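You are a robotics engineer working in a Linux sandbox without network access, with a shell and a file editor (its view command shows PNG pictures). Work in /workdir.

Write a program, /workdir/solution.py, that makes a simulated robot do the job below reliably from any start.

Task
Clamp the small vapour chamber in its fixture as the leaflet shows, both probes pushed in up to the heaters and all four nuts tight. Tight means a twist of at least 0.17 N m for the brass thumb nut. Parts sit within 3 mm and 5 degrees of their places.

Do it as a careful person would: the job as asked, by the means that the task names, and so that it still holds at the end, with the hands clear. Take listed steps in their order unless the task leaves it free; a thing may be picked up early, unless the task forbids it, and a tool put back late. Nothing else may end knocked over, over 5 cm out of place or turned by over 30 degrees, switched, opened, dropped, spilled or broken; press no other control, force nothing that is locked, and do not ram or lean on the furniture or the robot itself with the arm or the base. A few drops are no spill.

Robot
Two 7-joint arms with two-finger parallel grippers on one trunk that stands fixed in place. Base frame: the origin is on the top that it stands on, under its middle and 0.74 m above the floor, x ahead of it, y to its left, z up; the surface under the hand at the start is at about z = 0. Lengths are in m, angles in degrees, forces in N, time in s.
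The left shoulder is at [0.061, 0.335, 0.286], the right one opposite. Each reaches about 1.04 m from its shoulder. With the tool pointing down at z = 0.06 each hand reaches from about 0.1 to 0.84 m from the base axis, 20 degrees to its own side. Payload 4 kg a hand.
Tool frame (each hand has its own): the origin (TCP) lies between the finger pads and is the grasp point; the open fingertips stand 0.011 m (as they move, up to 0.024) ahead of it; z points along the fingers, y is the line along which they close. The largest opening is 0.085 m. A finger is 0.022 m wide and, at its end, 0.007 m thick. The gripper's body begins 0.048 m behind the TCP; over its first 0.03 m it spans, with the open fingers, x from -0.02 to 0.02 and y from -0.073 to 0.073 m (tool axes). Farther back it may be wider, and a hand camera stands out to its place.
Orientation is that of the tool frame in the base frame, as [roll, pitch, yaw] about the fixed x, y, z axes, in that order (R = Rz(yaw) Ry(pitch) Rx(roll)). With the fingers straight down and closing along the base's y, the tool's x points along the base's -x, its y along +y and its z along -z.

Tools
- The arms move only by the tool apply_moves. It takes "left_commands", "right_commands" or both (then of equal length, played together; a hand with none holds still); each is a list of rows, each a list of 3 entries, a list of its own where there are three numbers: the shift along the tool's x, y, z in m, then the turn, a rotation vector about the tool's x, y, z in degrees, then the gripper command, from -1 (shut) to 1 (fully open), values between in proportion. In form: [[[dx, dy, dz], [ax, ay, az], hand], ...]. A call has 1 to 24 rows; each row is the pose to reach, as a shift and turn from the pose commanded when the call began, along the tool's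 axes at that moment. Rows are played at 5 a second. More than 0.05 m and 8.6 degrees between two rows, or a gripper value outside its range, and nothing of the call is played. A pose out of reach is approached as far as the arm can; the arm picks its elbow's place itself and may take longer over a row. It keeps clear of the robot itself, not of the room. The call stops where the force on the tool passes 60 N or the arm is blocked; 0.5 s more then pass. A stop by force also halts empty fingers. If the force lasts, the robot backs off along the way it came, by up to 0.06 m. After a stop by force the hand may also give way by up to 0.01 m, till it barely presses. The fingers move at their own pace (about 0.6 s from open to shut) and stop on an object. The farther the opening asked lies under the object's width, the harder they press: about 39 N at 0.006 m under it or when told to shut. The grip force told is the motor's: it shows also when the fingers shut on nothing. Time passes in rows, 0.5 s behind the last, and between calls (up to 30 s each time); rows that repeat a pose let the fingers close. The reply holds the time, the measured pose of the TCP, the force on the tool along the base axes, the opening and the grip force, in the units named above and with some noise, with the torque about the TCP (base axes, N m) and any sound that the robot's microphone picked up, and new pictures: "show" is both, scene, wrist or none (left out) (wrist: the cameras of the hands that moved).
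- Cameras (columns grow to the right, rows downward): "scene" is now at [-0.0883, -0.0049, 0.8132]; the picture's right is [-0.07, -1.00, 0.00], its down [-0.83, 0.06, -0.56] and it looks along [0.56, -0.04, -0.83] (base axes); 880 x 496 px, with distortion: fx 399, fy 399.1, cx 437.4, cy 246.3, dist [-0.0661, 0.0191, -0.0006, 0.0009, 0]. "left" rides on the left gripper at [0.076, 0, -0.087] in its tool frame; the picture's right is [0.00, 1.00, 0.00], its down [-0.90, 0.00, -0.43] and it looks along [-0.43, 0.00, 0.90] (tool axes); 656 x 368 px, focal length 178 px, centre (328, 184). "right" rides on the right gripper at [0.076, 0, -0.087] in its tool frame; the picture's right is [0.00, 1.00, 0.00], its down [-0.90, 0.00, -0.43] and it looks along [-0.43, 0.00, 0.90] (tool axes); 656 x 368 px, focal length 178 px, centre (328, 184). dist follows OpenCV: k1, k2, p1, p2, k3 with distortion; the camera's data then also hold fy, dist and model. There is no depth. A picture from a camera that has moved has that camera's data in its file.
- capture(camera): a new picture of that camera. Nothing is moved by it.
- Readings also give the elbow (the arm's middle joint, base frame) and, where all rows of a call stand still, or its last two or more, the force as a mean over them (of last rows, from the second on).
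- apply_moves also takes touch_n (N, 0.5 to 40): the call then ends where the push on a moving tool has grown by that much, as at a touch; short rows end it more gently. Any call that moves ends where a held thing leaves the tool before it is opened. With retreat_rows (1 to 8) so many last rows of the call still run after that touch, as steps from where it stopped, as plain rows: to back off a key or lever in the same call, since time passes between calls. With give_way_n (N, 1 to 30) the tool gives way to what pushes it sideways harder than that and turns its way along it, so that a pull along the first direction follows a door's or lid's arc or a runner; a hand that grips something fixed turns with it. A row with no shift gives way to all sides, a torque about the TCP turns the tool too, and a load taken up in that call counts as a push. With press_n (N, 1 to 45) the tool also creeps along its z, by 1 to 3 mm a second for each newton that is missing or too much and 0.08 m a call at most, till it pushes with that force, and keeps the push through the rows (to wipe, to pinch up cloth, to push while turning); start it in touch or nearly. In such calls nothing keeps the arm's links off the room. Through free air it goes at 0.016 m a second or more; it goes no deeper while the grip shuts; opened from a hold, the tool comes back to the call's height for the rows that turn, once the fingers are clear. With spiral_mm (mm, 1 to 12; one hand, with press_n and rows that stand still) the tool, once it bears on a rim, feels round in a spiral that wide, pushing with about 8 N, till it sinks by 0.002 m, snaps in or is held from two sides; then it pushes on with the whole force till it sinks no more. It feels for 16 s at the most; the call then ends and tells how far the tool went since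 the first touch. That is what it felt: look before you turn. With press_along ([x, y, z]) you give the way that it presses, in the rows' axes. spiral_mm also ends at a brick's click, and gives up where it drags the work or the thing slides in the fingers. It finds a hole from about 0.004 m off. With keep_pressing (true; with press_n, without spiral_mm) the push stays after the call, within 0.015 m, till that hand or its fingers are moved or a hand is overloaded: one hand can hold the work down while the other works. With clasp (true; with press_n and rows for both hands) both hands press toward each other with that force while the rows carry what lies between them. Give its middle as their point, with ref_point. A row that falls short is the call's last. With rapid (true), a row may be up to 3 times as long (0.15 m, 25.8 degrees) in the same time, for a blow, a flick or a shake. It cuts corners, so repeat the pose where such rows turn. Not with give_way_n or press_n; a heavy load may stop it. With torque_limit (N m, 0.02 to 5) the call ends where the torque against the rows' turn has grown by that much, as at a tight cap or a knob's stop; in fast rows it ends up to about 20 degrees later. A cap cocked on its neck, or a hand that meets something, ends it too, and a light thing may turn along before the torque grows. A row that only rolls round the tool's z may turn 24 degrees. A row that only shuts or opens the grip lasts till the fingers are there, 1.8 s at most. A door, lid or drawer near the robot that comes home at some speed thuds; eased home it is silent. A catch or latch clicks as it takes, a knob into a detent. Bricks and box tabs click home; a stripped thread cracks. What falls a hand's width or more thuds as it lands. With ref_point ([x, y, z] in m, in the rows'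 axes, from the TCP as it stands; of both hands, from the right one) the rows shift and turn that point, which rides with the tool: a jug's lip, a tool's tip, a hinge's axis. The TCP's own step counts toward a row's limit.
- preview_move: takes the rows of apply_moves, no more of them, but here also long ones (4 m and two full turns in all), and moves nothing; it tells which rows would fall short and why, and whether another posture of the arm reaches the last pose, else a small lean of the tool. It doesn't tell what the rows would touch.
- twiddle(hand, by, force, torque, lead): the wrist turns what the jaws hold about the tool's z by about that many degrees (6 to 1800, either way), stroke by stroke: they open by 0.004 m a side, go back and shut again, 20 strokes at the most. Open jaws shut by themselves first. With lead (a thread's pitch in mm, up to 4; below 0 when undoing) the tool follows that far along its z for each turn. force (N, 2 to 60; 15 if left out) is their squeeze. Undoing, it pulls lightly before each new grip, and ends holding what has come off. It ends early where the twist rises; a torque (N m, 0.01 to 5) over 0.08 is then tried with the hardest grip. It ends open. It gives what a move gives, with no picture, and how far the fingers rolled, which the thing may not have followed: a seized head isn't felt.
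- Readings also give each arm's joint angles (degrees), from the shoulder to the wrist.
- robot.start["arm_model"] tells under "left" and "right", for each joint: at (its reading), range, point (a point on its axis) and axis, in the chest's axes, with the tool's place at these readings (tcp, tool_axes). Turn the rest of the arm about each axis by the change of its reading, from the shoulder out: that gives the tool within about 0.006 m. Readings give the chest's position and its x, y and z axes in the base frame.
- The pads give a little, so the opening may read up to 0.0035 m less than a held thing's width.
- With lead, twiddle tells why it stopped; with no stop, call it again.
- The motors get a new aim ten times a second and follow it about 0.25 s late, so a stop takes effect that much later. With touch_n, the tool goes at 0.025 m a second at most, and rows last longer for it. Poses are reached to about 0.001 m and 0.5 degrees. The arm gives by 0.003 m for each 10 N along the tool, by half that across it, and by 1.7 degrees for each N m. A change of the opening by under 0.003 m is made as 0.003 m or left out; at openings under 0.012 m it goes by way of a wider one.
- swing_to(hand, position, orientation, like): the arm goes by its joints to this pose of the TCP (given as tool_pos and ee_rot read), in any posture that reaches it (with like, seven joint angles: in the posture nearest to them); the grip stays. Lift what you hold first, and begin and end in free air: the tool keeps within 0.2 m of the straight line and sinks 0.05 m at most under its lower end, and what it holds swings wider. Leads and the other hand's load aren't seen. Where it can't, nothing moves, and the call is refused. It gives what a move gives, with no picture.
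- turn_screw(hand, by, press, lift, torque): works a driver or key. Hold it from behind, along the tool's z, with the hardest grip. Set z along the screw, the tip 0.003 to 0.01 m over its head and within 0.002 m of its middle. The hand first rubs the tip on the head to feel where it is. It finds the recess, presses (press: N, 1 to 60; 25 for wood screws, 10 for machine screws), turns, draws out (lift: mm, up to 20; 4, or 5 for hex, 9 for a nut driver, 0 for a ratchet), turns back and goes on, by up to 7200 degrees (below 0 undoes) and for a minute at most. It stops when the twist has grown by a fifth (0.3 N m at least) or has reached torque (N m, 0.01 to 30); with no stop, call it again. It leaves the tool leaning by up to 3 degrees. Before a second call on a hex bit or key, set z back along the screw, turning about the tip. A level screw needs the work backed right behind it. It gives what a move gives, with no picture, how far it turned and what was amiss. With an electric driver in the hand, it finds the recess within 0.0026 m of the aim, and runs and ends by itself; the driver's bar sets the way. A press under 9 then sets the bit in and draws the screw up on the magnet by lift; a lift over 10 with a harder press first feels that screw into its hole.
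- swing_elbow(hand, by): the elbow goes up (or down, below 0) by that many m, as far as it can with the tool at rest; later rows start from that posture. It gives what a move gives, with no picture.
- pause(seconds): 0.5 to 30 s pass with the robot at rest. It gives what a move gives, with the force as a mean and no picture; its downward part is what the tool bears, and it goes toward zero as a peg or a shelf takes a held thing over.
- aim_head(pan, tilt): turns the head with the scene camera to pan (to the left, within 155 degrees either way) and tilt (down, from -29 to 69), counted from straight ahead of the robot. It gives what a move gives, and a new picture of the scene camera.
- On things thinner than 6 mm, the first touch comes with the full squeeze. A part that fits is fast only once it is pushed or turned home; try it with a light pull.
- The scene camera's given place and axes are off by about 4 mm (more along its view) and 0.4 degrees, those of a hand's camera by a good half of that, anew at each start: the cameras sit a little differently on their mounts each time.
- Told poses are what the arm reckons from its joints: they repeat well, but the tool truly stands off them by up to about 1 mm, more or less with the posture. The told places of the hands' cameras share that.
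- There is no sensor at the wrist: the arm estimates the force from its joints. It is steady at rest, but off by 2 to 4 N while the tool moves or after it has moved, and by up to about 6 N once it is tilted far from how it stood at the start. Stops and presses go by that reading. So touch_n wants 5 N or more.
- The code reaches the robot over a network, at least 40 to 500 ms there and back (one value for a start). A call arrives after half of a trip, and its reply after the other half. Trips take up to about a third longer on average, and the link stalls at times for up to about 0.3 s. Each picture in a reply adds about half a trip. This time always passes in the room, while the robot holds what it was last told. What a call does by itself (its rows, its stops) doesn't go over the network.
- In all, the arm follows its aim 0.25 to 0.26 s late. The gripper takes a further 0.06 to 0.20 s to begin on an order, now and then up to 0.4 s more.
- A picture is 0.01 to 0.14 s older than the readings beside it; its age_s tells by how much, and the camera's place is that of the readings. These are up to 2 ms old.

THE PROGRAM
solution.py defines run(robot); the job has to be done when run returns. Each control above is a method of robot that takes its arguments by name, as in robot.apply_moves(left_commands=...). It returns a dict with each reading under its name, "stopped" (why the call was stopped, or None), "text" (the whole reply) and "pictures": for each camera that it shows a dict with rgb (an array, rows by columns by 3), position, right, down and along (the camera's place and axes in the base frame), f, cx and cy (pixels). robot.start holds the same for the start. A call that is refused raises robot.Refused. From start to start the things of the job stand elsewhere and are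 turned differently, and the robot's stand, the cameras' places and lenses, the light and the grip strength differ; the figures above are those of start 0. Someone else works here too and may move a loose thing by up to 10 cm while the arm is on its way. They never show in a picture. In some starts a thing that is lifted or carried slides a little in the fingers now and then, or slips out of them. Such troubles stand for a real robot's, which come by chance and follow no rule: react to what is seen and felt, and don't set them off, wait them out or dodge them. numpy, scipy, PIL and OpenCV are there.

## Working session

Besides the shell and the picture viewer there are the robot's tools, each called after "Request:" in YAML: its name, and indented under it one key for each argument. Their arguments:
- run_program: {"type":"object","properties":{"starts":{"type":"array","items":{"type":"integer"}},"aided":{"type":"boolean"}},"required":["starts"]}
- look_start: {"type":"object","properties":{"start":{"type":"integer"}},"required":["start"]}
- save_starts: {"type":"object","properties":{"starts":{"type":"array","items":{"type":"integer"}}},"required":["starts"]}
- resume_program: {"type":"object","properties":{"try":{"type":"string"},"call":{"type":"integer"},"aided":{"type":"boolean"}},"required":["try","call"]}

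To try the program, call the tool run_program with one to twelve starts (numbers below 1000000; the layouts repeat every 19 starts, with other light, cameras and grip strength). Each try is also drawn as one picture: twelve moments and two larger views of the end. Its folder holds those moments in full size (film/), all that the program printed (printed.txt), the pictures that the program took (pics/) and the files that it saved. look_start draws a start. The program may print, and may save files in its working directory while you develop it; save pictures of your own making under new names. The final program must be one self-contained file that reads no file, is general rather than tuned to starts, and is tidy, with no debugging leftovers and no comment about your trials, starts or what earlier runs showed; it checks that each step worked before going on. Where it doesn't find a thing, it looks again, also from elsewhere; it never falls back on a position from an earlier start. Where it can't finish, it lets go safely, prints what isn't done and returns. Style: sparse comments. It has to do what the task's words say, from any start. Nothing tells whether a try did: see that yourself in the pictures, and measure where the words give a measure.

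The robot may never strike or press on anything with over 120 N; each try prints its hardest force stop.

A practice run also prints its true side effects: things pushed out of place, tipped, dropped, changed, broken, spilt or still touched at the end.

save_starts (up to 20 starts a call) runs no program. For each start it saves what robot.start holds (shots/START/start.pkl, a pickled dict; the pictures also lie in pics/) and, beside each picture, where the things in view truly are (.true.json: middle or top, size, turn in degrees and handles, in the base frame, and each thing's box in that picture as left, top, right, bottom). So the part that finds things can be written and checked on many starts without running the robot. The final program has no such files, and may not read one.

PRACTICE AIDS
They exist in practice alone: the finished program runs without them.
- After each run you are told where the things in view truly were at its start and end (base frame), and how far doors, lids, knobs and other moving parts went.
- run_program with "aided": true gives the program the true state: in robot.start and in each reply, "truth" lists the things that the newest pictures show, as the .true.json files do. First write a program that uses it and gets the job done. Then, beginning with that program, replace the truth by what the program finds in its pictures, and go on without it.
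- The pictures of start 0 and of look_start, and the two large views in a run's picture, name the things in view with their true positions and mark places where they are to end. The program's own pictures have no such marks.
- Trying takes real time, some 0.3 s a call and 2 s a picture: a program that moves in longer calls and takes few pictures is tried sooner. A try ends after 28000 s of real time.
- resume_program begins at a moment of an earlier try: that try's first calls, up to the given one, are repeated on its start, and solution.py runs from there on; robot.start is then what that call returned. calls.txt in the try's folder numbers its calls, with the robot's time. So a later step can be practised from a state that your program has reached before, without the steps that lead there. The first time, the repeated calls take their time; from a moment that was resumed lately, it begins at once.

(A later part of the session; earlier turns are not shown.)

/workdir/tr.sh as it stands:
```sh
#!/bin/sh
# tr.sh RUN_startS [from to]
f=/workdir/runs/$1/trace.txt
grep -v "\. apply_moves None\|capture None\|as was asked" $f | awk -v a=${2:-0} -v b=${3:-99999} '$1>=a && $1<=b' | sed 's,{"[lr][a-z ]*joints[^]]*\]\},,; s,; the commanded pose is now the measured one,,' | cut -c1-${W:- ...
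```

```bash
cd /workdir && cat src/b_vision.py
```

```text
# ---------------------------------------------------------------- pictures

NO_BOXES = np.zeros((0, 4, 4))
OPPONENT = np.array([[0.25, 0.35, 0.2], [1.1, -1.1, 0.0], [0.35, 0.35, -0.7]], np.float32)
FLAT = (20, 20, 0, 0, 0, 20)


def sample(image, uv, how=cv2.INTER_LINEAR):
    """The image at points given as (rows, columns, 2)."""
    return cv2.remap(image, np.ascontiguousarray(uv, np.float32), None, how, borderMode=cv2.BORDER_REPLICATE)


class View:
    """A picture, balanced on the green mat and sorted by colour, with the pose of its camera."""

    def __init__(self, picture, screens=NO_BOXES):
        self.focal = np.array([picture["f"], picture.get("fy", picture["f"])])
        self.centre = np.array([picture["cx"], picture["cy"]]) - 0.5
        self.pose = frame(*np.multiply(picture["position"], 1000))
        self.pose[:3, :3] = Rotation.from_matrix(np.c_[picture["right"], picture["down"], picture["along"]]).as_matrix()
        self.screens = screens
        rgb = np.asarray(picture["rgb"], np.float32)
        if picture.get("dist") is not None:
            lens = np.array([[self.focal[0], 0, self.centre[0]], [0, self.focal[1], self.centre[1]], [0, 0, 1]])
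            rgb = cv2.undistort(rgb, lens, np.asarray(picture["dist"], float))
        self.size = np.array(rgb.shape[1::-1])
        self.sort_colours(cv2.GaussianBlur(rgb, (0, 0), 0.6))

    def sort_colours(self, rgb):
        red, blue = (np.log((rgb[..., k] + 6) / (rgb[..., 1] + 6)) for k in (0, 2))
        green = (red < -0.12) & (red + blue < -0.25) & (blue < 0.15) & (blue > -0.6) & (rgb[..., 1] > 35)
        if green.mean() > 0.02:
            cast = np.exp([-0.31 - np.median(red[green]), 0, -0.16 - np.median(blue[green])])
            gains = cast * 120 / np.median(rgb[..., 1][green])
        else:
            gains = np.ones(3)
        glare = rgb[..., 1] > 235
        rgb = rgb * gains.astype(np.float32)
        self.image = rgb @ OPPONENT.T
        hue, depth, value = cv2.split(cv2.cvtColor(cv2.GaussianBlur(rgb, (0, 0), 0.6), cv2.COLOR_RGB2HSV))
        hue = wrap(hue - 90) + 90
        warm = (depth > 0.17) & (depth * value > 14)
        mat = (hue > 95) & (hue < 190) & (depth > 0.085) & (depth * value > 7) & (value > 22) & ~glare
        self.value = value
        self.colours = {
            "mat": mat,
            "red": warm & (hue < 19),
            "copper": warm & (hue > 14) & (hue < 37),
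            "yellow": warm & (hue > 35) & (hue < 68),
            "pale": (depth < 0.17) & (value > 60) & ~mat | glare,
            "glare": glare,
            "gleam": glare | (value > 190) & (hue < 68) & (depth > 0.08),
            "black": (value < 45) & ~mat & ~warm | (value < 150) & (depth < 0.3) & (hue > 200),
        }

    @property
    def eye(self):
        return self.pose[:3, 3]

    def behind(self, *boxes):
        """This view with more things that hide what lies behind them."""
        view = copy.copy(self)
        view.screens = np.concatenate([self.screens, *boxes])
        return view

    def project(self, points):
        local = (points - self.eye) @ self.pose[:3, :3]
        return local[..., :2] / np.maximum(local[..., 2:], 1) * self.focal + self.centre

    def ground(self, uv, z):
        """Where the rays of these pixels meet the level z."""
        uv = np.atleast_2d(uv)
        rays = np.c_[(uv - self.centre) / self.focal, np.ones(len(uv))] @ self.pose[:3, :3].T
        return self.eye + rays * (z - self.eye[2]) / np.minimum(rays[:, 2:], -1e-3)

    def sees(self, points, margin=3, screened=True):
        uv = self.project(points)
        within = ((uv > margin) & (uv < self.size - 1 - margin)).all(1)
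        return within & ~hidden(points, self.eye, self.screens) if screened else within

    def at(self, points):
        """The rows and columns at which points show."""
        uv = np.clip(np.round(self.project(points)), 0, self.size - 1).astype(int)
        return uv[..., 1], uv[..., 0]

    def has(self, colour, points):
        return self.colours[colour][self.at(points)]

    def cover(self, boxes):
        """A mask of what the boxes take up in the picture."""
        mask = np.zeros(self.size[::-1], np.uint8)
        for points in corners(boxes):
            if ((points - self.eye) @ self.pose[:3, 2]).min() > 10:
                cv2.fillConvexPoly(mask, cv2.convexHull(np.round(self.project(points)).astype(np.int32)), 1)
        return mask > 0

    def pixel(self, point):
        """The size of a pixel at that point."""
        return max(1.0, (point - self.eye) @ self.pose[:3, 2]) / self.focal[0]

    def edges(self, shape, pose):
        """The visible edge points of a shape, with their pixels, normals and lengths in the picture."""
        points, steps = shape.edges(apply(inv(pose), self.eye))
        points, steps = apply(pose, points), steps @ pose[:3, :3].T
        seen = self.sees(points)
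        points, steps = points[seen], steps[seen]
        uv = self.project(points)
        along = self.project(points + steps) - uv
        length = norm(along, axis=1) + 1e-9
        return points, uv, along[:, ::-1] * (1, -1) / length[:, None], length

    def contrast(self, uv, normals, half=0.75, how=cv2.INTER_LINEAR):
        return norm(sample(self.image, uv + half * normals, how) - sample(self.image, uv - half * normals, how), axis=-1)

    def nearest_edges(self, uv, normals, reach):
        """How far along each normal the likeliest edge lies, and how much it counts."""
        offsets = np.arange(-reach - 1, reach + 1.01, 0.25)
        strength = self.contrast(uv[:, None] + normals[:, None] * offsets[:, None], normals[:, None], 0.5, cv2.INTER_CUBIC)
        before, middle, after = strength[:, :-2], strength[:, 1:-1], strength[:, 2:]
        merit = middle * np.exp(-0.5 * (offsets[1:-1] / (0.7 * reach)) ** 2) * (middle >= before) * (middle >= after)
        rows, best = np.arange(len(uv)), merit.argmax(1)
        a, b, c = before[rows, best], middle[rows, best], after[rows, best]
        shift = offsets[1:-1][best] + 0.125 * (a - c) / np.minimum(a - 2 * b + c, -1e-6)
        return shift, np.clip((b - 4) / 12, 0, 1) * (merit[rows, best] > 0)


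def edge_equations(shape, pose, view, reach):
    """Linear equations for the shift and turn of a shape, with their errors and weights."""
    points, uv, normals, length = view.edges(shape, pose)
    if len(points) < 4:
        return np.zeros((0, 6)), np.zeros(0), np.zeros(0)
    error, weight = view.nearest_edges(uv, normals, reach)
    slope = np.stack([((view.project(points + 0.1 * a) - uv) * normals).sum(1) * 10 for a in (X, Y, Z)], 1)
    return np.c_[slope, np.radians(np.cross(points - pose[:3, 3], slope))], error, weight * np.minimum(length, 1.5)


def fit(shape, pose, views, freedom=FLAT, reach=3.0, axes=np.eye(3)):
    """Moves a shape till its edges lie on those in the views.

    freedom tells how far off its shift and turn along the axes may be.
    """
    basis = np.kron(np.eye(2), axes) * freedom
    total = np.zeros(6)
    for width in (reach, max(1.5, 0.6 * reach), max(1.2, 0.35 * reach), 1.2, 1.0):
        rows, error, weight = (np.concatenate(a) for a in zip(*(edge_equations(shape, pose, v, width) for v in views)))
        rows = rows @ basis
        step = np.zeros(6)
        for _ in range(4):
            trust = 1.5 * weight / (1 + ((error - rows @ step) / (0.35 * width)) ** 2)
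            step = np.linalg.solve(rows.T * trust @ rows + np.eye(6), rows.T * trust @ error - total)
        total += step
        pose = moved(pose, *np.split(basis @ step, 2))
    return pose


def support(shape, pose, view):
    """The share of a shape's visible edges that the picture bears out."""
    points, uv, normals, length = view.edges(shape, pose)
    if length.sum() < 10:
        return 0.0
    error, weight = view.nearest_edges(uv, normals, 1.5)
    return float(np.average(weight * np.exp(-0.5 * (error / 0.6) ** 2), weights=length))


def best_match(shape, poses, shifts, view, half=1.0):
    """Of the poses, each tried at all the shifts, the one that lies best on the picture's edges."""
    best = (0.0, poses[0])
    for pose in poses:
        points, _, normals, length = view.edges(shape, pose)
        if len(points) < 4:
            continue
        some = slice(None, None, 1 + len(points) // 120)
        strength = view.contrast(view.project(points[some] + shifts[:, None]), normals[some], half)
        scores = strength / (strength + 40) @ length[some] / length[some].sum()
        if scores.max() > best[0]:
            best = (scores.max(), moved(pose, shifts[scores.argmax()]))
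    return best[1]


def lattice(reach, step, first=X, second=Y):
    ticks = np.arange(-round(reach / step), round(reach / step) + 1) * step
    return np.array([a * first + b * second for a in ticks for b in ticks])


# ---------------------------------------------------------------- finding things

COLOUR = {"cradle": "red", "heater": "copper", "chamber": "copper", "probe": "yellow", "nut": "yellow",
          "sleeve": "pale", "sink": "black"}
SHINY = ("heater", "chamber", "nut")
AREAS = {"cradle": (1500, 8000), "heater": (120, 1500), "chamber": (1200, 7000), "probe": (200, 1600),
         "nut": (130, 1600), "sleeve": (60, 1100), "sink": (4000, 26000)}
CLOSE = 1.3


class Part:
    """A part as last seen: how sure that was, the size of a pixel on it, and whether it was studied from all sides."""

    def __init__(self, kind, pose, score=1.0, pixel=1.0, studied=False):
        self.kind, self.pose, self.score, self.pixel, self.studied = kind, pose, score, pixel, studied
        self.shape = SHAPES[kind]

    @property
    def merit(self):
        return self.score - 0.15 * self.pixel + 0.3 * self.studied

    @property
    def on_mat(self):
        return resting(self.kind, self.pose) and self.spot[2] - rest_height(self.kind, self.pose) < 3.5

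    @property
    def upright(self):
        return nearest_twin(self.kind, self.pose, np.eye(4))[2, 2] > 0.999

    @property
    def boxes(self):
        return self.pose @ self.shape.boxes

    @property
    def spot(self):
        return self.pose[:3, 3]

    def gone(self, view):
        """Whether a view shows bare mat in its place."""
        points = np.r_[upper_face(self.kind, self.pose), self.spot + level(circle(3 * view.pixel(self.spot), 8), 0)]
        seen = view.sees(points)
        return view.pixel(self.spot) < 2.6 and seen.mean() > 0.7 and view.has("mat", points[seen]).mean() > 0.85

    def overlaps(self, other):
        doubt = 4 * max(self.pixel, other.pixel)
        if self.kind == other.kind:
            return distance(self.pose, other.pose) < self.shape.half[:2].min() + doubt
        return any((np.abs(apply(inv(a.pose), b.spot))[:2] < a.shape.half[:2] + doubt).all()
                   for a, b in ((self, other), (other, self)))


@functools.cache
def skin(kind):
    """Points on the faces of a part's body, and their normals."""
    if SYMMETRY[kind]:
        faces = [(lattice(0.7, 0.35, *np.delete(np.eye(3), k, 0)) + s * np.eye(3)[k], s * np.eye(3)[k]) for k in range(3) for s in (1, -1)]
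    else:
        faces = [(level(circle(0.76, 16), s), s * Z) for s in (1, -1)]
        faces += [(0.95 * out + np.outer(np.linspace(-0.75, 0.75, 5), Z), out) for out in level(circle(1), 0)]
    return (np.concatenate([apply(SHAPES[kind].boxes[0], points) for points, _ in faces]),
            np.concatenate([np.tile(normal, (len(points), 1)) for points, normal in faces]))


def upper_face(kind, pose):
    """The points on a part that look up. Its other sides may mirror the mat."""
    points, normals = skin(kind)
    up = normals @ pose[2, :3]
    return apply(pose, points[up > 0.85 * up.max()])


def surroundings(kind, pose, view):
    """Pixels just outside the outline of a part."""
    hull = cv2.convexHull(view.project(apply(pose, SHAPES[kind].body)).astype(np.float32))[:, 0]
    rim = np.concatenate([np.linspace(a, b, 2 + int(norm(b - a) / 2))[1:] for a, b in zip(hull, np.roll(hull, 1, 0))])
    outward = rim - rim.mean(0)
    uv = np.clip(np.round(rim + 3.5 * outward / (norm(outward, axis=1, keepdims=True) + 1e-9)), 0, view.size - 1).astype(int)
    return uv[:, 1], uv[:, 0]


def coloured(kind, pose, view):
    """How well the colour on top of a part agrees with the view, where it shows."""
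    points = upper_face(kind, pose)
    seen, own = view.sees(points), view.has(COLOUR[kind], points) | (kind in SHINY) & view.has("gleam", points)
    if kind == "heater" and pose[2, 2] < -0.7:
        own = view.has("pale", points)
    return min(1.0, (own & seen).sum() / (0.75 * max(seen.sum(), 0.5 * len(seen))))


def base_mark(pose, view):
    """Whether a white strip shows along the top of a heater just where it lies on its side and has its base."""
    up = np.abs(pose[2, :3]).argmax()
    strips = {}
    for out, sense in itertools.product(np.delete(np.arange(3), up), (1, -1)):
        a, b, c = np.eye(3)[[up, out, 3 - up - out]]
        line = 1.5 * Z + 9.7 * np.sign(pose[2, up]) * a + np.outer(np.arange(-7, 8, 2), c)
        white = np.max([view.has("pale", apply(pose, line + sense * far * b)) for far in (11.2, 12)], 0)
        strips[out, sense] = white.mean()
    base = strips.pop((2, -1), 1)
    return (0.4 + 0.6 * base) * (1 - 0.5 * max(strips.values()) ** 2)


def hollow(middle, radius, view):
    """How much darker a spot on a level face is than a ring around it, from 0 to 1."""
    light = sample(view.value, view.project(middle + level(np.r_[[(0, 0)], circle(radius, 8)], 0))[None])[0]
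    return np.clip((1 - light[0] / (np.median(light[1:]) + 1)) / 0.25, 0, 1)


def marks(kind, pose, view):
    """Tells like parts and stances apart by their bores, pockets, base, label and tube."""
    if kind == "chamber":
        label = min(1.0, 2 * view.has("pale", apply(pose, lattice(1, 0.5, 9 * X, 2.5 * Y) + (0, -16, 2))).mean())
        tube = apply(pose, [(x, 12, 0) for x in range(44, 54, 2)])
        return 0.4 + 0.4 * (label if pose[2, 2] > 0 else 0.3) + 0.2 * (1 - view.has("mat", tube).mean())
    mark = base_mark(pose, view) if kind == "heater" and pose[2, 2] > -0.7 else 1.0
    if kind == "sink" or tilt_of(pose) > 30:
        return mark
    top = SHAPES[kind].half[2] * Z
    if kind == "cradle":
        hole = np.mean([hollow(apply(pose, x * X) + top, 17, view) for x in POCKETS])
        return 0.7 + 0.3 * hole if pose[2, 2] > 0 else 1 - 0.5 * hole
    hole = hollow(pose[:3, 3] + top, 5.5, view)
    return mark * (1 - 0.5 * hole if SYMMETRY[kind] else 0.6 + 0.4 * hole)


def shown(kind, pose, view):
    return view.sees(apply(pose, SHAPES[kind].body), 0).mean()


def likeness(kind, pose, view):
    """How well edges and colours in the view agree with such a part in that pose, from 0 to 1."""
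    return np.sqrt(support(SHAPES[kind], pose, view) * shown(kind, pose, view)) * coloured(kind, pose, view) * marks(kind, pose, view)


def stances(kind, yaws):
    """The ways in which a part may be found, in groups of like poses."""
    turns = np.arange(0, 180, 12.0)
    if not SYMMETRY[kind]:
        return [[frame()], [frame(yaw=a, roll=90) for a in turns]]
    if kind == "heater":
        return [[frame(yaw=a / 2) for a in turns]]
    return [[frame(yaw=a + end) for a in yaws] for end in ((0, 180) if SYMMETRY[kind] == 360 else (0,))]


def steady(kind, pose):
    """The freedom of a part that keeps its height and its tilt."""
    return 20, 20, 0, 0, 0, 20 * (SYMMETRY[kind] > 0 or tilt_of(pose) > 30)


def reading(kind, pose, view):
    """A part in that pose, rated by the view. One that stands square and apart on the mat is the likelier."""
    around, pixel = surroundings(kind, pose, view), view.pixel(pose[:3, 3])
    apart = (1 - 0.8 * view.colours[COLOUR[kind]][around].mean()) * min(1.0, 0.5 + view.colours["mat"][around].mean())
    odd = tilt_of(pose) > 1 or pose[2, 3] > SHAPES[kind].half[2] + 4
    return Part(kind, pose, likeness(kind, pose, view) * apart * (1 if not odd else 0.85 if pixel < CLOSE else 0.5), pixel)


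def seen_again(part, view):
    """A known part as a closer view shows it. One that was studied keeps the way it lies."""
    freedom = steady(part.kind, part.pose) if part.on_mat else (1, 1, 0, 0, 0, 1)
    again = reading(part.kind, fit(part.shape, part.pose, [view], freedom), view)
    again.studied = part.studied and again.score > 0.4 * part.score
    return again


def recognise(kind, spot, yaw, view):
    """The best reading of a patch at that spot as a part of this kind."""
    shape, pixel = SHAPES[kind], view.pixel(spot)
    size = shape.half.max()
    shifts = lattice(max(4.0, 2 * pixel, 0.2 * size), max(0.9 * pixel, 0.035 * size))
    parts = []
    for group in stances(kind, yaw + np.arange(-12, 13, 4.0)):
        poses = [moved(p, (spot[0], spot[1], rest_height(kind, p))) for p in group]
        parts.append(reading(kind, fit(shape, best_match(shape, poses, shifts, view), [view], steady(kind, poses[0]), 2), view))
    best = max(parts, key=lambda p: p.score)
    if kind == "chamber" and 0.1 < best.score < 0.85 and pixel < 2:
        best = max(parts + list(propped(best, view)), key=lambda p: p.score)
    return best


def propped(part, view):
    """Readings of a flat part that lies partly or wholly on something."""
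    for roll, pitch in ((0, 0), (20, 0), (-20, 0), (0, 11), (0, -11), (15, 8), (15, -8), (-15, 8), (-15, -8)):
        pose = part.pose @ frame(pitch=pitch, roll=roll)
        height = rest_height(part.kind, pose) if roll or pitch else REST_TOP
        pose[:3, 3] = view.ground(view.project(part.spot), height)[0]
        pose = best_match(part.shape, [pose @ frame(yaw=a) for a in (-8, -4, 0, 4, 8)], lattice(4, part.pixel), view)
        pose = fit(part.shape, pose, [view], (5, 5, 5, 8, 8, 5), 3)
        lowest = pose[2, 3] - rest_height(part.kind, pose)
        if abs(lowest) < 3.5 and tilt_of(pose) > 4 or abs(lowest - REST_TOP) < 5 and tilt_of(pose) < 5:
            for end in (0, 180):
                yield reading(part.kind, fit(part.shape, pose @ frame(yaw=end), [view], (2, 2, 3, 3, 3, 2), 1.5), view)


def patches(view, colour, known):
    """The outlines of the patches of a colour outside the known things, and of the holes in them."""
    mask = view.colours[colour].astype(np.uint8)
    if colour in ("pale", "black"):
        mask = cv2.morphologyEx(mask, cv2.MORPH_OPEN, np.ones((2, 2) if colour == "pale" else (3, 3), np.uint8))
    if colour != "pale":
        mask = cv2.morphologyEx(mask, cv2.MORPH_CLOSE, np.ones((3, 3), np.uint8))
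    outlines = cv2.findContours(mask * ~known, cv2.RETR_LIST, cv2.CHAIN_APPROX_NONE)[0]
    holes = cv2.findContours(view.colours[colour].astype(np.uint8), cv2.RETR_LIST, cv2.CHAIN_APPROX_NONE)[0]
    return [[c[:, 0].astype(float) for c in found if len(c) >= 4 and sense * cv2.contourArea(c, True) > 0]
            for found, sense in ((outlines, -1), (holes, 1))]


def proposals(view, kind, known):
    """Spots, each with a yaw, where a part of this kind may be."""
    half, apart, found = SHAPES[kind].half[2], max(4.0, 0.2 * SHAPES[kind].half.max()), []
    for colour in [COLOUR[kind]] + ["glare"] * (kind in SHINY):
        outlines, holes = patches(view, colour, known)
        tries = [(c, share * half, AREAS[kind]) for c in outlines for share in (1.1, 2)]
        tries += [(c, 2 * half, (6, 90)) for c in holes if not SYMMETRY[kind]]
        for contour, height, (least, most) in tries:
            rim = view.ground(contour, height)[:, :2].astype(np.float32)
            middle, sides, angle = cv2.minAreaRect(rim)
            spot = np.r_[middle, half]
            if least < cv2.contourArea(cv2.convexHull(rim)) < most and all(norm(spot - s) > apart for s, _ in found):
                found.append((spot, angle + 90 * (sides[0] < sides[1])))
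    return found


def sifted(parts):
    """The parts that have no better rival in their place."""
    kept = []
    for part in sorted(parts, key=lambda p: -p.score - 0.3 * p.studied):
        if part.score > 0.12 and not any(part.overlaps(other) for other in kept):
            kept.append(part)
    return kept


def find_fixture(view):
    """The fixture's two poses, since its front is hard to tell, and how sure they are: a grey oblong on green."""
    step = 4
    xs, ys = np.arange(-100, 1100, step), np.arange(-750, 750, step)
    points = np.stack([*np.meshgrid(xs, ys, indexing="ij"), np.full((len(xs), len(ys)), PLATE_TOP)], -1)
    seen = view.sees(points.reshape(-1, 3)).reshape(points.shape[:2])
    grey, mat = ((view.has(c, points) & seen).astype(np.float32) for c in ("pale", "mat"))
    cells = np.stack(np.meshgrid(*[np.arange(-38, 39) * step] * 2, indexing="ij"), -1)
    best = (0.0, frame())
    for yaw in range(0, 180, 4):
        outside = (np.abs(cells @ frame(yaw=yaw)[:2, :2]) - (75, 90)).max(2)
        face, border = ((outside < -2) & (outside > -22)).astype(np.float32), ((outside > 5) & (outside < 20)).astype(np.float32)
        scores = cv2.filter2D(grey, -1, face / face.sum()) * cv2.filter2D(mat, -1, border / border.sum())
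        i, j = np.unravel_index(scores.argmax(), scores.shape)
        if scores[i, j] > best[0]:
            best = (scores[i, j], frame(xs[i], ys[j], 0, yaw))
    return [fit(PLATE, best[1] @ frame(yaw=end) @ frame(23), [view], reach=4) for end in (0, 180)], float(best[0])


def find_leaflet(view, fixture):
    """The pose of the leaflet behind the fixture, and how sure it is: a pale sheet on green."""
    up, across = (SHEET[3] - SHEET[0]) / norm(SHEET[3] - SHEET[0]), np.linspace(-190, 190, 12)

    def border(margin):
        foot = [SHEET[0] * Z + y * Y - margin * up for y in across]
        return np.array(foot + [SHEET[0] * Z + s * (210 + margin) * Y + t * up for s in (1, -1) for t in range(20, 200, 25)])

    inner, outer = np.r_[border(-4), border(-12)], np.r_[border(6), border(16)]
    shifts = (lattice(150, 6) + 190 * X) @ fixture[:3, :3].T
    best = (0.0, fixture @ frame(120))
    for yaw in range(-24, 25, 2):
        pose = fixture @ frame(yaw=yaw)
        scores = (view.has("pale", apply(pose, inner) + shifts[:, None]).mean(1)
                  * view.has("mat", apply(pose, outer) + shifts[:, None]).mean(1))
        if scores.max() > best[0]:
            best = (scores.max(), moved(pose, shifts[scores.argmax()]))
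    return fit(LEAFLET, best[1], [view], reach=2), float(best[0])
```

```bash
cd /workdir && ls runs | tail -12; ls runs/018_start5; grep -n "force\b\|blocked\|60 N" runs/018_start5/trace.txt | cut -c1-260 | head; echo; grep -n "60 N\|blocked" runs/018_start2/trace.txt | cut -c1-220 | head -30; echo; grep -n "60 N\|blocked" runs/018_start6/trace.txt | cut -c1-220 | head
```

```text
015_start5
016_start0
016_start18
016_start4
016_start6
017_start6
018_start10
018_start11
018_start2
018_start5
018_start6
018_start7
calls.txt
film
film.png
log.pkl
pics
printed.txt
solution.py
trace.txt
55: 283  490.7   . apply_moves stopped in row 11 (right hand): the force on the tool passed its limit at 67 N (the readings are from after the stop); the commanded pose is now the measured on {'stops so far': '1, the hardest at 67 N'} [0.4175, -0.7312, 0.1563]
57: 285  493.4   . apply_moves stopped in row 10 (right hand): the force on the tool passed its limit at 77 N (the readings are from after the stop); the commanded pose is now the measured on {'stops so far': '2, the hardest at 77 N'} [0.4087, -0.7302, 0.1594]
75: 308  521.3   . apply_moves stopped in row 18 (right hand): the arm was blocked (hand on something outside); the commanded pose is now the measured one {'stops so far': '3, the hardest at 77 N'} [0.3911, -0.7909, 0.1115] [0.4, -1.2, 4.9] [-0.05, -0.02, -0.1

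69: 359  519.4   . apply_moves stopped in row 11 (right hand): the force on the tool passed its limit at 60 N (the readings are from after the stop); the commanded pose is now the measured on {'stops so far': '1, the har
71: 361  522.5   . apply_moves stopped in row 10 (right hand): the arm was blocked (hand on something outside); the commanded pose is now the measured one {'stops so far': '2, the hardest at 60 N'} [0.6637, -0.6533, 0.15
73: 363  526.4   . apply_moves None {'stops so far': '2, the hardest at 60 N'} [0.6811, -0.6555, 0.1514] [-15.7, 4.7, 44.5] [-0.25, -0.15, -0.46] 0.0853
84: 373  539.6   . apply_moves stopped in row 12 (right hand): the arm was blocked (hand on something outside); the commanded pose is now the measured one {'stops so far': '6, the hardest at 80 N'} [0.6782, -0.6365, 0.15
86: 375  541.8   . apply_moves stopped in row 8 (right hand): the arm was blocked (hand on something outside); the commanded pose is now the measured one {'stops so far': '7, the hardest at 80 N'} [0.6841, -0.6461, 0.153
90: 379  546.0   . apply_moves stopped in row 8 (right hand): the arm was blocked; the commanded pose is now the measured one {'stops so far': '9, the hardest at 80 N'} [0.632, -0.674, 0.1539] [-1.0, -2.5, -2.3] [0.25, -
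92: 381  549.0   . apply_moves stopped in row 9 (right hand): the arm was blocked (hand on something outside); the commanded pose is now the measured one {'stops so far': '10, the hardest at 80 N'} [0.6485, -0.7399, 0.15
95: 383  550.8   . apply_moves stopped in row 5 (right hand): the arm was blocked (hand on something outside); the commanded pose is now the measured one {'stops so far': '11, the hardest at 80 N'} [0.6344, -0.7048, 0.16
97: 385  552.6   . apply_moves stopped in row 6 (right hand): the arm was blocked (hand on something outside); the commanded pose is now the measured one {'stops so far': '12, the hardest at 80 N'} [0.6151, -0.6078, 0.17
743:1262 2322.9   . apply_moves stopped in row 8 (right hand): the arm was blocked (hand on something outside); the commanded pose is now the measured one {'stops so far': '14, the hardest at 80 N'} [0.4218, -0.5965, 0.1
751:1272 2333.3   . apply_moves stopped in row 7 (right hand): the force on the tool passed its limit at 60 N (the readings are from after the stop); the commanded pose is now the measured one {'stops so far': '17, the h
794:1330 2416.8   . apply_moves stopped in row 7 (right hand): the arm was blocked (hand on something outside); the commanded pose is now the measured one {'stops so far': '22, the hardest at 80 N'} [0.457, -0.5794, 0.12
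827:1370 2475.4   . apply_moves stopped in row 18 (right hand): the arm was blocked (hand on something outside); the commanded pose is now the measured one {'stops so far': '25, the hardest at 80 N'} [0.4496, -0.6634, 0.
891:1452 2584.2   . apply_moves stopped in row 14 (right hand): the arm was blocked (hand on something outside); the commanded pose is now the measured one {'stops so far': '28, the hardest at 80 N'} [0.4257, -0.6724, 0.

162: 876 1300.2   . apply_moves stopped in row 11 (right hand): the arm was blocked (hand on something outside); the commanded pose is now the measured one {'stops so far': '6, the hardest at 80 N'} [0.6819, -0.6365, 0.1
164: 878 1302.3   . apply_moves stopped in row 8 (right hand): the arm was blocked (hand on something outside); the commanded pose is now the measured one {'stops so far': '7, the hardest at 80 N'} [0.6898, -0.6465, 0.15
168: 882 1306.6   . apply_moves stopped in row 8 (right hand): the arm was blocked; the commanded pose is now the measured one {'stops so far': '9, the hardest at 80 N'} [0.637, -0.665, 0.1522] [-0.1, -4.5, -0.8] [0.01, 
170: 884 1308.1   . apply_moves stopped in row 5 (right hand): the arm was blocked; the commanded pose is now the measured one {'stops so far': '10, the hardest at 80 N'} [0.6382, -0.6644, 0.159] [-1.5, -4.1, 4.9] [0.18,
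```

```bash
cd /workdir && W=210 ./tr.sh 018_start5 0 700 | head -120
```

```text
  23   34.0 gauge L [320.2 -89.6   0.9]y0t0 leaflet [472.6 -59.1   0. ]y2t0 mount [ 0.5  1.4 -0.2] cradle:0.9 heater:0.9,0.7 probe:0.9,0.8 chamber:0.7 sink:0.8 sleeve:0.9,1.0,0.9,0.8,0.4,0.3,0.3,0.3 nut:0.8,0.8
  35   57.4 gauge R [319.8 -89.4   0.8]y-0t0 leaflet [472.7 -54.8   0. ]y2t0 mount [ 0.5  0.3 -1.1] cradle:0.9 heater:0.8,0.7 probe:0.9,0.8 chamber:0.9 sink:0.8 sleeve:1.0,0.9,0.9,0.9,0.4,0.4,0.3,0.3,0.3,0.3 nu
  35   57.4 plan <R c4.4 cradle[130. -26.   9.] y-240 t0 s0.89 p1.3 w50 t0,0 cradle> 
  45   75.0 take w50.0 held [0.4 0.  0.1 0.  0.  0. ] j[  82.   33.    7.  132.  -14.   16. -122.] 
  52   86.3 insert cradle [-0.5 -0.1 -0.  -0.1  0.1  0.1] 
  56   90.3 plan <R c10.5 heater[84.3 93.4 11.5] y17 t0 s0.83 p1.1 w20 t12,12 heater 1> 
  65  101.8 take w20.0 held [-0.3  0.   0.   0.  -0.   0. ] j[ 70.  42. -12. 105.  -4.  40. -60.] 
  71  112.6 insert heater 1 [ 0.  -0.1 -0.2 -0.1 -0.   0.1] 
  75  116.7 plan <L c6.5 heater[418.6 219.1  11.5] y80 t0 s0.71 p1.7 w20 t0,0 heater 2> 
  81  125.9 plan <L c5.4 heater[421.9 297.7  11.5] y-2 t0 s0.83 p1.0 w20 t0,0 heater 2> 
  90  135.7 take w20.0 held [ 0.   0.  -0.1  0.   0.   0. ] j[  2.  34.  -4. 122.   5.  24.  -9.] 
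  95  146.5   . apply_moves INJECTED hover: left the tool {} [0.3222, -0.1091, 0.0805] [-0.5, 2.3, 13.8] [-0.18, 0.12, -0.02] 0.0
  99  150.7 feel [  1.7  -1.5 -24.3   0.1   0.9  -0.2] F[1.4 3.4 3.4] 
  99  150.7 TROUBLE in insert the part has slipped out of the fingers
  99  150.7 PRINT Trying again: the part has slipped out of the fingers.
 112  162.6 study heater [ 321.9 -111.8   51.7] F[ -1. -19.  40.]t69 s0.28 TRUTH [ -0. -17.  38.]t58 [-0. 21. 29.]t0 cpu5
 112  162.6 plan <L c27.5 heater[ 318.8 -108.2   40.9] y-59 t69 s0.28 p1.0S w25 t30,60 via[147.1  30.3  12.4]y0t0> 
 124  181.6 study heater [ 318.8 -108.2   40.9] F[ -0. -18.  38.]t67 s0.27 TRUTH [ -0. -17.  38.]t58 [-0. 21. 29.]t0 cpu5
 124  181.6 plan <L c26.6 heater[ 320.2 -107.3   39.2] y-61 t67 s0.27 p1.0S w25 t23,60 via[416.9 210.5  12.4]y90t0> 
 136  200.1 study heater [ 320.2 -107.3   39.2] F[  1. -19.  42.]t0 s0.24 TRUTH [ -0. -17.  38.]t58 [-0. 21. 29.]t0 cpu6
 139  209.3 glance [ 320.2 -107.3   39.2] 280 -> None 
 144  218.4   . aim_head {'pan': 0, 'tilt': 60}
 145  220.8   . aim_head {'pan': -35, 'tilt': 62}
 146  223.4   . aim_head {'pan': 35, 'tilt': 62}
 147  225.6   . aim_head {'pan': 0, 'tilt': 45}
 151  233.2 glance [119.9 240.2   0.9] -> None 
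 155  238.4 glance [419.9 240.5   0.9] -> None 
 160  247.2 glance [ 120.6 -419.8    0.9] -> None 
 163  250.5 glance [ 420.6 -419.5    0.9] -> None 
 169  269.1 glance [  72.9 -662.2   11.5] 200 -> None 
 169  269.1 follow heater[  72.9 -662.2   11.5] y42 t0 s0.40 p1.9 -> None 
 170  269.1 PREVIEW right hand would fall short: row 19 (row 19: joint 7 at its end (1 is at the shoulder); short by 0.044 m and 0.0 degrees; another posture of the arm reaches the last pose)
 171  269.1 PREVIEW right hand would fall short: row 17 (row 17: joint 7 at its end (1 is at the shoulder); short by 0.044 m and 0.0 degrees; another posture of the arm reaches the last pose)
 172  269.1 PREVIEW right hand would fall short: row 17 (row 17: joint 7 at its end (1 is at the shoulder); short by 0.044 m and 0.0 degrees; another posture of the arm reaches the last pose)
 173  269.1 PREVIEW right hand would fall short: row 19 (row 19: joint 7 at its end (1 is at the shoulder); short by 0.043 m and 0.0 degrees; another posture of the arm reaches the last pose)
 174  269.1 PREVIEW right hand would fall short: row 17 (row 17: joint 7 at its end (1 is at the shoulder); short by 0.044 m and 0.0 degrees; another posture of the arm reaches the last pose)
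 178  280.0   . swing_to {'hand': 'right', 'position': [0.43, -0.56, 0.37], 'orientation': [180.0, 0.0, -30.000000000000018], 'like': [np.float64(-31.384890797458112), 20, 0, 95, 0, 65, np.float64(1.38489079745
 178  280.0 straighten R -> True 
 183  287.1 glance [ 543.8 -664.2   11.5] 200 -> None 
 183  287.1 follow heater[ 543.8 -664.2   11.5] y6 t0 s0.17 p2.1 -> None 
 190  300.5 glance [120.2 -89.8   0.9] -> None 
 193  303.6 glance [420.2 -89.5   0.9] -> None 
 202  310.9 study heater [297.2 -89.6   0.9] F[  0. -17.  38.]t62 s0.28 TRUTH [ -0. -17.  38.]t58 [-0. 21. 29.]t0 cpu6
 205  320.3 glance [ 320.6 -107.    39.1] 200 -> None 
 205  320.3 follow heater[ 320.6 -107.    39.1] y-60 t62 s0.28 p1.0S -> None 
 221  350.9 study heater [119.9 240.2   0.9] F[-271.  383.   24.]t180 s0.22 TRUTH  cpu6
 234  382.1 study heater [ 50.4 295.2  24.3] F[-317.  360.   95.]t180 s0.13 TRUTH  cpu5
 238  397.1 glance [ 320.6 -107.    39.1] 200 -> None 
 238  397.1 follow heater[ 320.6 -107.    39.1] y-60 t62 s0.28 p1.0S -> None 
 247  407.1 study heater [419.9 240.5   0.9] F[179. 227.  81.]t177 s0.31 TRUTH  cpu6
 260  430.9 study heater [500.4 136.5  81.9] F[182. 211.  69.]t140 s0.17 TRUTH  cpu6
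 263  444.1 glance [ 320.6 -107.    39.1] 200 -> None 
 263  444.1 follow heater[ 320.6 -107.    39.1] y-60 t62 s0.28 p1.0S -> None 
 276  466.1 study heater [ 120.6 -419.8    0.9] F[-247. -262.   84.]t0 s0.00 TRUTH  cpu7
 283  490.7   . apply_moves stopped in row 11 (right hand): the force on the tool passed its limit at 67 N (the readings are from after the stop); the commanded pose is now the measured on {'stops so far': '1, 
 283  490.7 TROUBLE in go the right arm was stopped on its way
 285  493.4   . apply_moves stopped in row 10 (right hand): the force on the tool passed its limit at 77 N (the readings are from after the stop); the commanded pose is now the measured on {'stops so far': '2, 
 285  493.4 TROUBLE in go the right arm was stopped on its way
 291  500.7 glance [ 432.8 -733.7   11.5] 200 -> None 
 299  508.1 TROUBLE in go the right arm was stopped on its way
 304  514.1 TROUBLE in go the right arm was stopped on its way
 306  517.0 TROUBLE in go the right arm was stopped on its way
 308  521.3   . apply_moves stopped in row 18 (right hand): the arm was blocked (hand on something outside) {'stops so far': '3, the hardest at 77 N'} [0.3911, -0.7909, 0.1115] [0.4, -1.2, 4.9] [-0.05, -0.02, -
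 308  521.3 TROUBLE in go the right arm was stopped on its way
 308  521.3 study heater [ 432.8 -733.7   11.5] F[ 132. -624.   24.]t180 s0.18 TRUTH  cpu5
 308  521.3 follow heater[ 432.8 -733.7   11.5] y1 t0 s0.19 p1.5 -> None cpu6
 310  531.6 TROUBLE in go the right arm was stopped on its way
 313  534.8 glance [ 320.6 -107.    39.1] 200 -> None 
 313  534.8 follow heater[ 320.6 -107.    39.1] y-60 t62 s0.28 p1.0S -> None 
 322  544.4 study heater [ 420.6 -419.5    0.9] F[ 186. -188.   26.]t139 s0.17 TRUTH  cpu5
 331  556.6 study heater [ 504.8 -278.7   27.2] F[ 243. -163.   12.]t180 s0.20 TRUTH  cpu6
 334  570.4 glance [427.5  20.5  11.5] 200 -> None 
 334  570.4 follow heater[427.5  20.5  11.5] y1 t0 s0.23 p1.5 -> None 
 337  574.0 glance [ 320.6 -107.    39.1] 200 -> None 
 337  574.0 follow heater[ 320.6 -107.    39.1] y-60 t62 s0.28 p1.0S -> None 
 350  593.6 study heater [120.2 -89.8   0.9] F[-12. -18.  45.]t0 s0.33 TRUTH  cpu5
 360  609.3 study heater [ 308.  -107.5   45.9] F[  3. -18.  34.]t47 s0.20 TRUTH [ -0. -17.  38.]t58 [-0. 21. 29.]t0 cpu6
 363  623.0 glance [ 308.  -107.5   45.9] 200 -> None 
 363  623.0 follow heater[ 308.  -107.5   45.9] y29 t0 s0.33 p1.0S -> None 
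 372  632.6 study heater [420.2 -89.5   0.9] F[ -0. -20.  30.]t0 s0.27 TRUTH [ -0. -17.  38.]t58 [-0. 21. 29.]t0 cpu6
 381  645.1 study heater [ 319.9 -109.6   31. ] F[ -1. -19.  40.]t0 s0.34 TRUTH [ -0. -17.  38.]t58 [-0. 21. 29.]t0 cpu5
 385  659.6 glance [560.9 441.6  11.5] 200 -> None 
 385  659.6 follow heater[560.9 441.6  11.5] y-2 t0 s0.15 p1.4 -> None 
 388  664.2 glance [ 319.  -108.6   40.8] 200 -> None 
 388  664.2 follow heater[ 319.  -108.6   40.8] y-1 t0 s0.34 p1.0S -> None 
 388  664.2 PRINT Trying again: no heater is to be found.
 388  664.2 plan <L c4.2 heater[ 319.  -108.6   40.8] y-1 t0 s0.34 p1.0S w20 t0,0 heater 2 ENTERED> 
 400  674.4 study heater [ 319.  -108.6   40.8] F[ -1. -19.  40.]t69 s0.31 TRUTH [ -0. -17.  38.]t58 [-0. 21. 29.]t0 cpu5
 400  674.4 plan <L c26.9 heater[ 319.  -108.1   40.8] y-60 t69 s0.31 p1.0S w25 t28,60 via[147.1  30.3  12.4]y0t0> 
 412  693.6 study heater [ 319.  -108.1   40.8] F[ -2. -19.  40.]t69 s0.28 TRUTH [ -0. -17.  38.]t58 [-0. 21. 29.]t0 cpu6
 412  693.6 plan <L c27.5 heater[ 318.7 -108.2   41.2] y-59 t69 s0.28 p1.0S w25 t29,60 via[147.1  60.3  12.4]y0t0> 
 424  713.1 study heater [ 318.7 -108.2   41.2] F[  1. -17.  38.]t60 s0.34 TRUTH [ -0. -17.  38.]t58 [-0. 21. 29.]t0 cpu6
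 424  713.1 plan <L c28.7 heater[ 320.8 -106.9   38.6] y-61 t60 s0.34 p1.0S w25 t18,60 via[416.9 210.5  12.4]y90t0> 
 436  732.3 study heater [ 320.8 -106.9   38.6] F[  1. -18.  37.]t61 s0.21 TRUTH [ -0. -17.  38.]t58 [-0. 21. 29.]t0 cpu6
 439  741.8 glance [ 320.8 -106.9   38.6] 280 -> None 
 444  750.7   . aim_head None {'stops so far': '3, the hardest at 77 N'} [0.4297, -0.5608, 0.3705] [1.5, 0.8, 1.6] [0.01, 0.12, -0.04] 0.0848
 444  750.7   . aim_head {'pan': 0, 'tilt': 60}
 445  753.0   . aim_head None {'stops so far': '3, the hardest at 77 N'} [0.4297, -0.5608, 0.3705] [1.6, 0.7, 1.6] [0.03, 0.11, -0.06] 0.0848
 445  753.0   . aim_head {'pan': -35, 'tilt': 62}
 446  755.6   . aim_head None {'stops so far': '3, the hardest at 77 N'} [0.4297, -0.5608, 0.3705] [1.3, 0.7, 1.7] [0.02, 0.09, -0.07] 0.0848
 446  755.6   . aim_head {'pan': 35, 'tilt': 62}
 447  757.8   . aim_head None {'stops so far': '3, the hardest at 77 N'} [0.4297, -0.5608, 0.3705] [1.6, 0.9, 1.7] [-0.01, 0.11, -0.05] 0.0848
 447  757.8   . aim_head {'pan': 0, 'tilt': 45}
 451  765.5 glance [119.9 240.2   0.9] -> None 
 454  769.6 glance [419.9 240.5   0.9] -> None 
 458  777.2 glance [ 120.6 -419.8    0.9] -> None 
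 461  780.4 glance [ 420.6 -419.5    0.9] -> None 
 469  796.3 glance [120.2 -89.8   0.9] -> None 
 472  799.6 glance [420.2 -89.5   0.9] -> None 
 481  806.8 study heater [297.2 -89.6   0.9] F[  1. -17.  38.]t61 s0.20 TRUTH [ -0. -17.  38.]t58 [-0. 21. 29.]t0 cpu6
 496  842.7 study heater [119.9 240.2   0.9] F[-267.  383.   12.]t180 s0.27 TRUTH  cpu7
 511  876.3 study heater [ 54.8 295.5  12.3] F[-342.  383.   86.]t160 s0.17 TRUTH  cpu6
 511  876.3 plan <L c22.8 heater[-20.6 296.4  86.7] y-4 t20 s0.30 p0.7S w20 t50,60 via[177.6  61.4  10.8]y45t90> 
 534  942.6 study heater [-20.6 296.4  86.7] F[-379.  380.   68.]t149 s0.06 TRUTH  cpu6
 537  953.4 glance [-20.6 296.4  86.7] 280 -> None 
 541  961.5   . aim_head None {'stops so far': '3, the hardest at 77 N'} [0.4295, -0.5602, 0.3701] [0.7, 1.3, 1.8] [-0.25, 0.2, -0.14] 0.0848
 541  961.5   . aim_head {'pan': 0, 'tilt': 60}
 542  963.9   . aim_head None {'stops so far': '3, the hardest at 77 N'} [0.4295, -0.5602, 0.3701] [0.8, 1.0, 1.8] [-0.21, 0.21, -0.14] 0.0848
 542  963.9   . aim_head {'pan': -35, 'tilt': 62}
 543  966.6   . aim_head None {'stops so far': '3, the hardest at 77 N'} [0.4295, -0.5602, 0.3701] [0.7, 1.1, 1.7] [-0.24, 0.2, -0.15] 0.0848
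```

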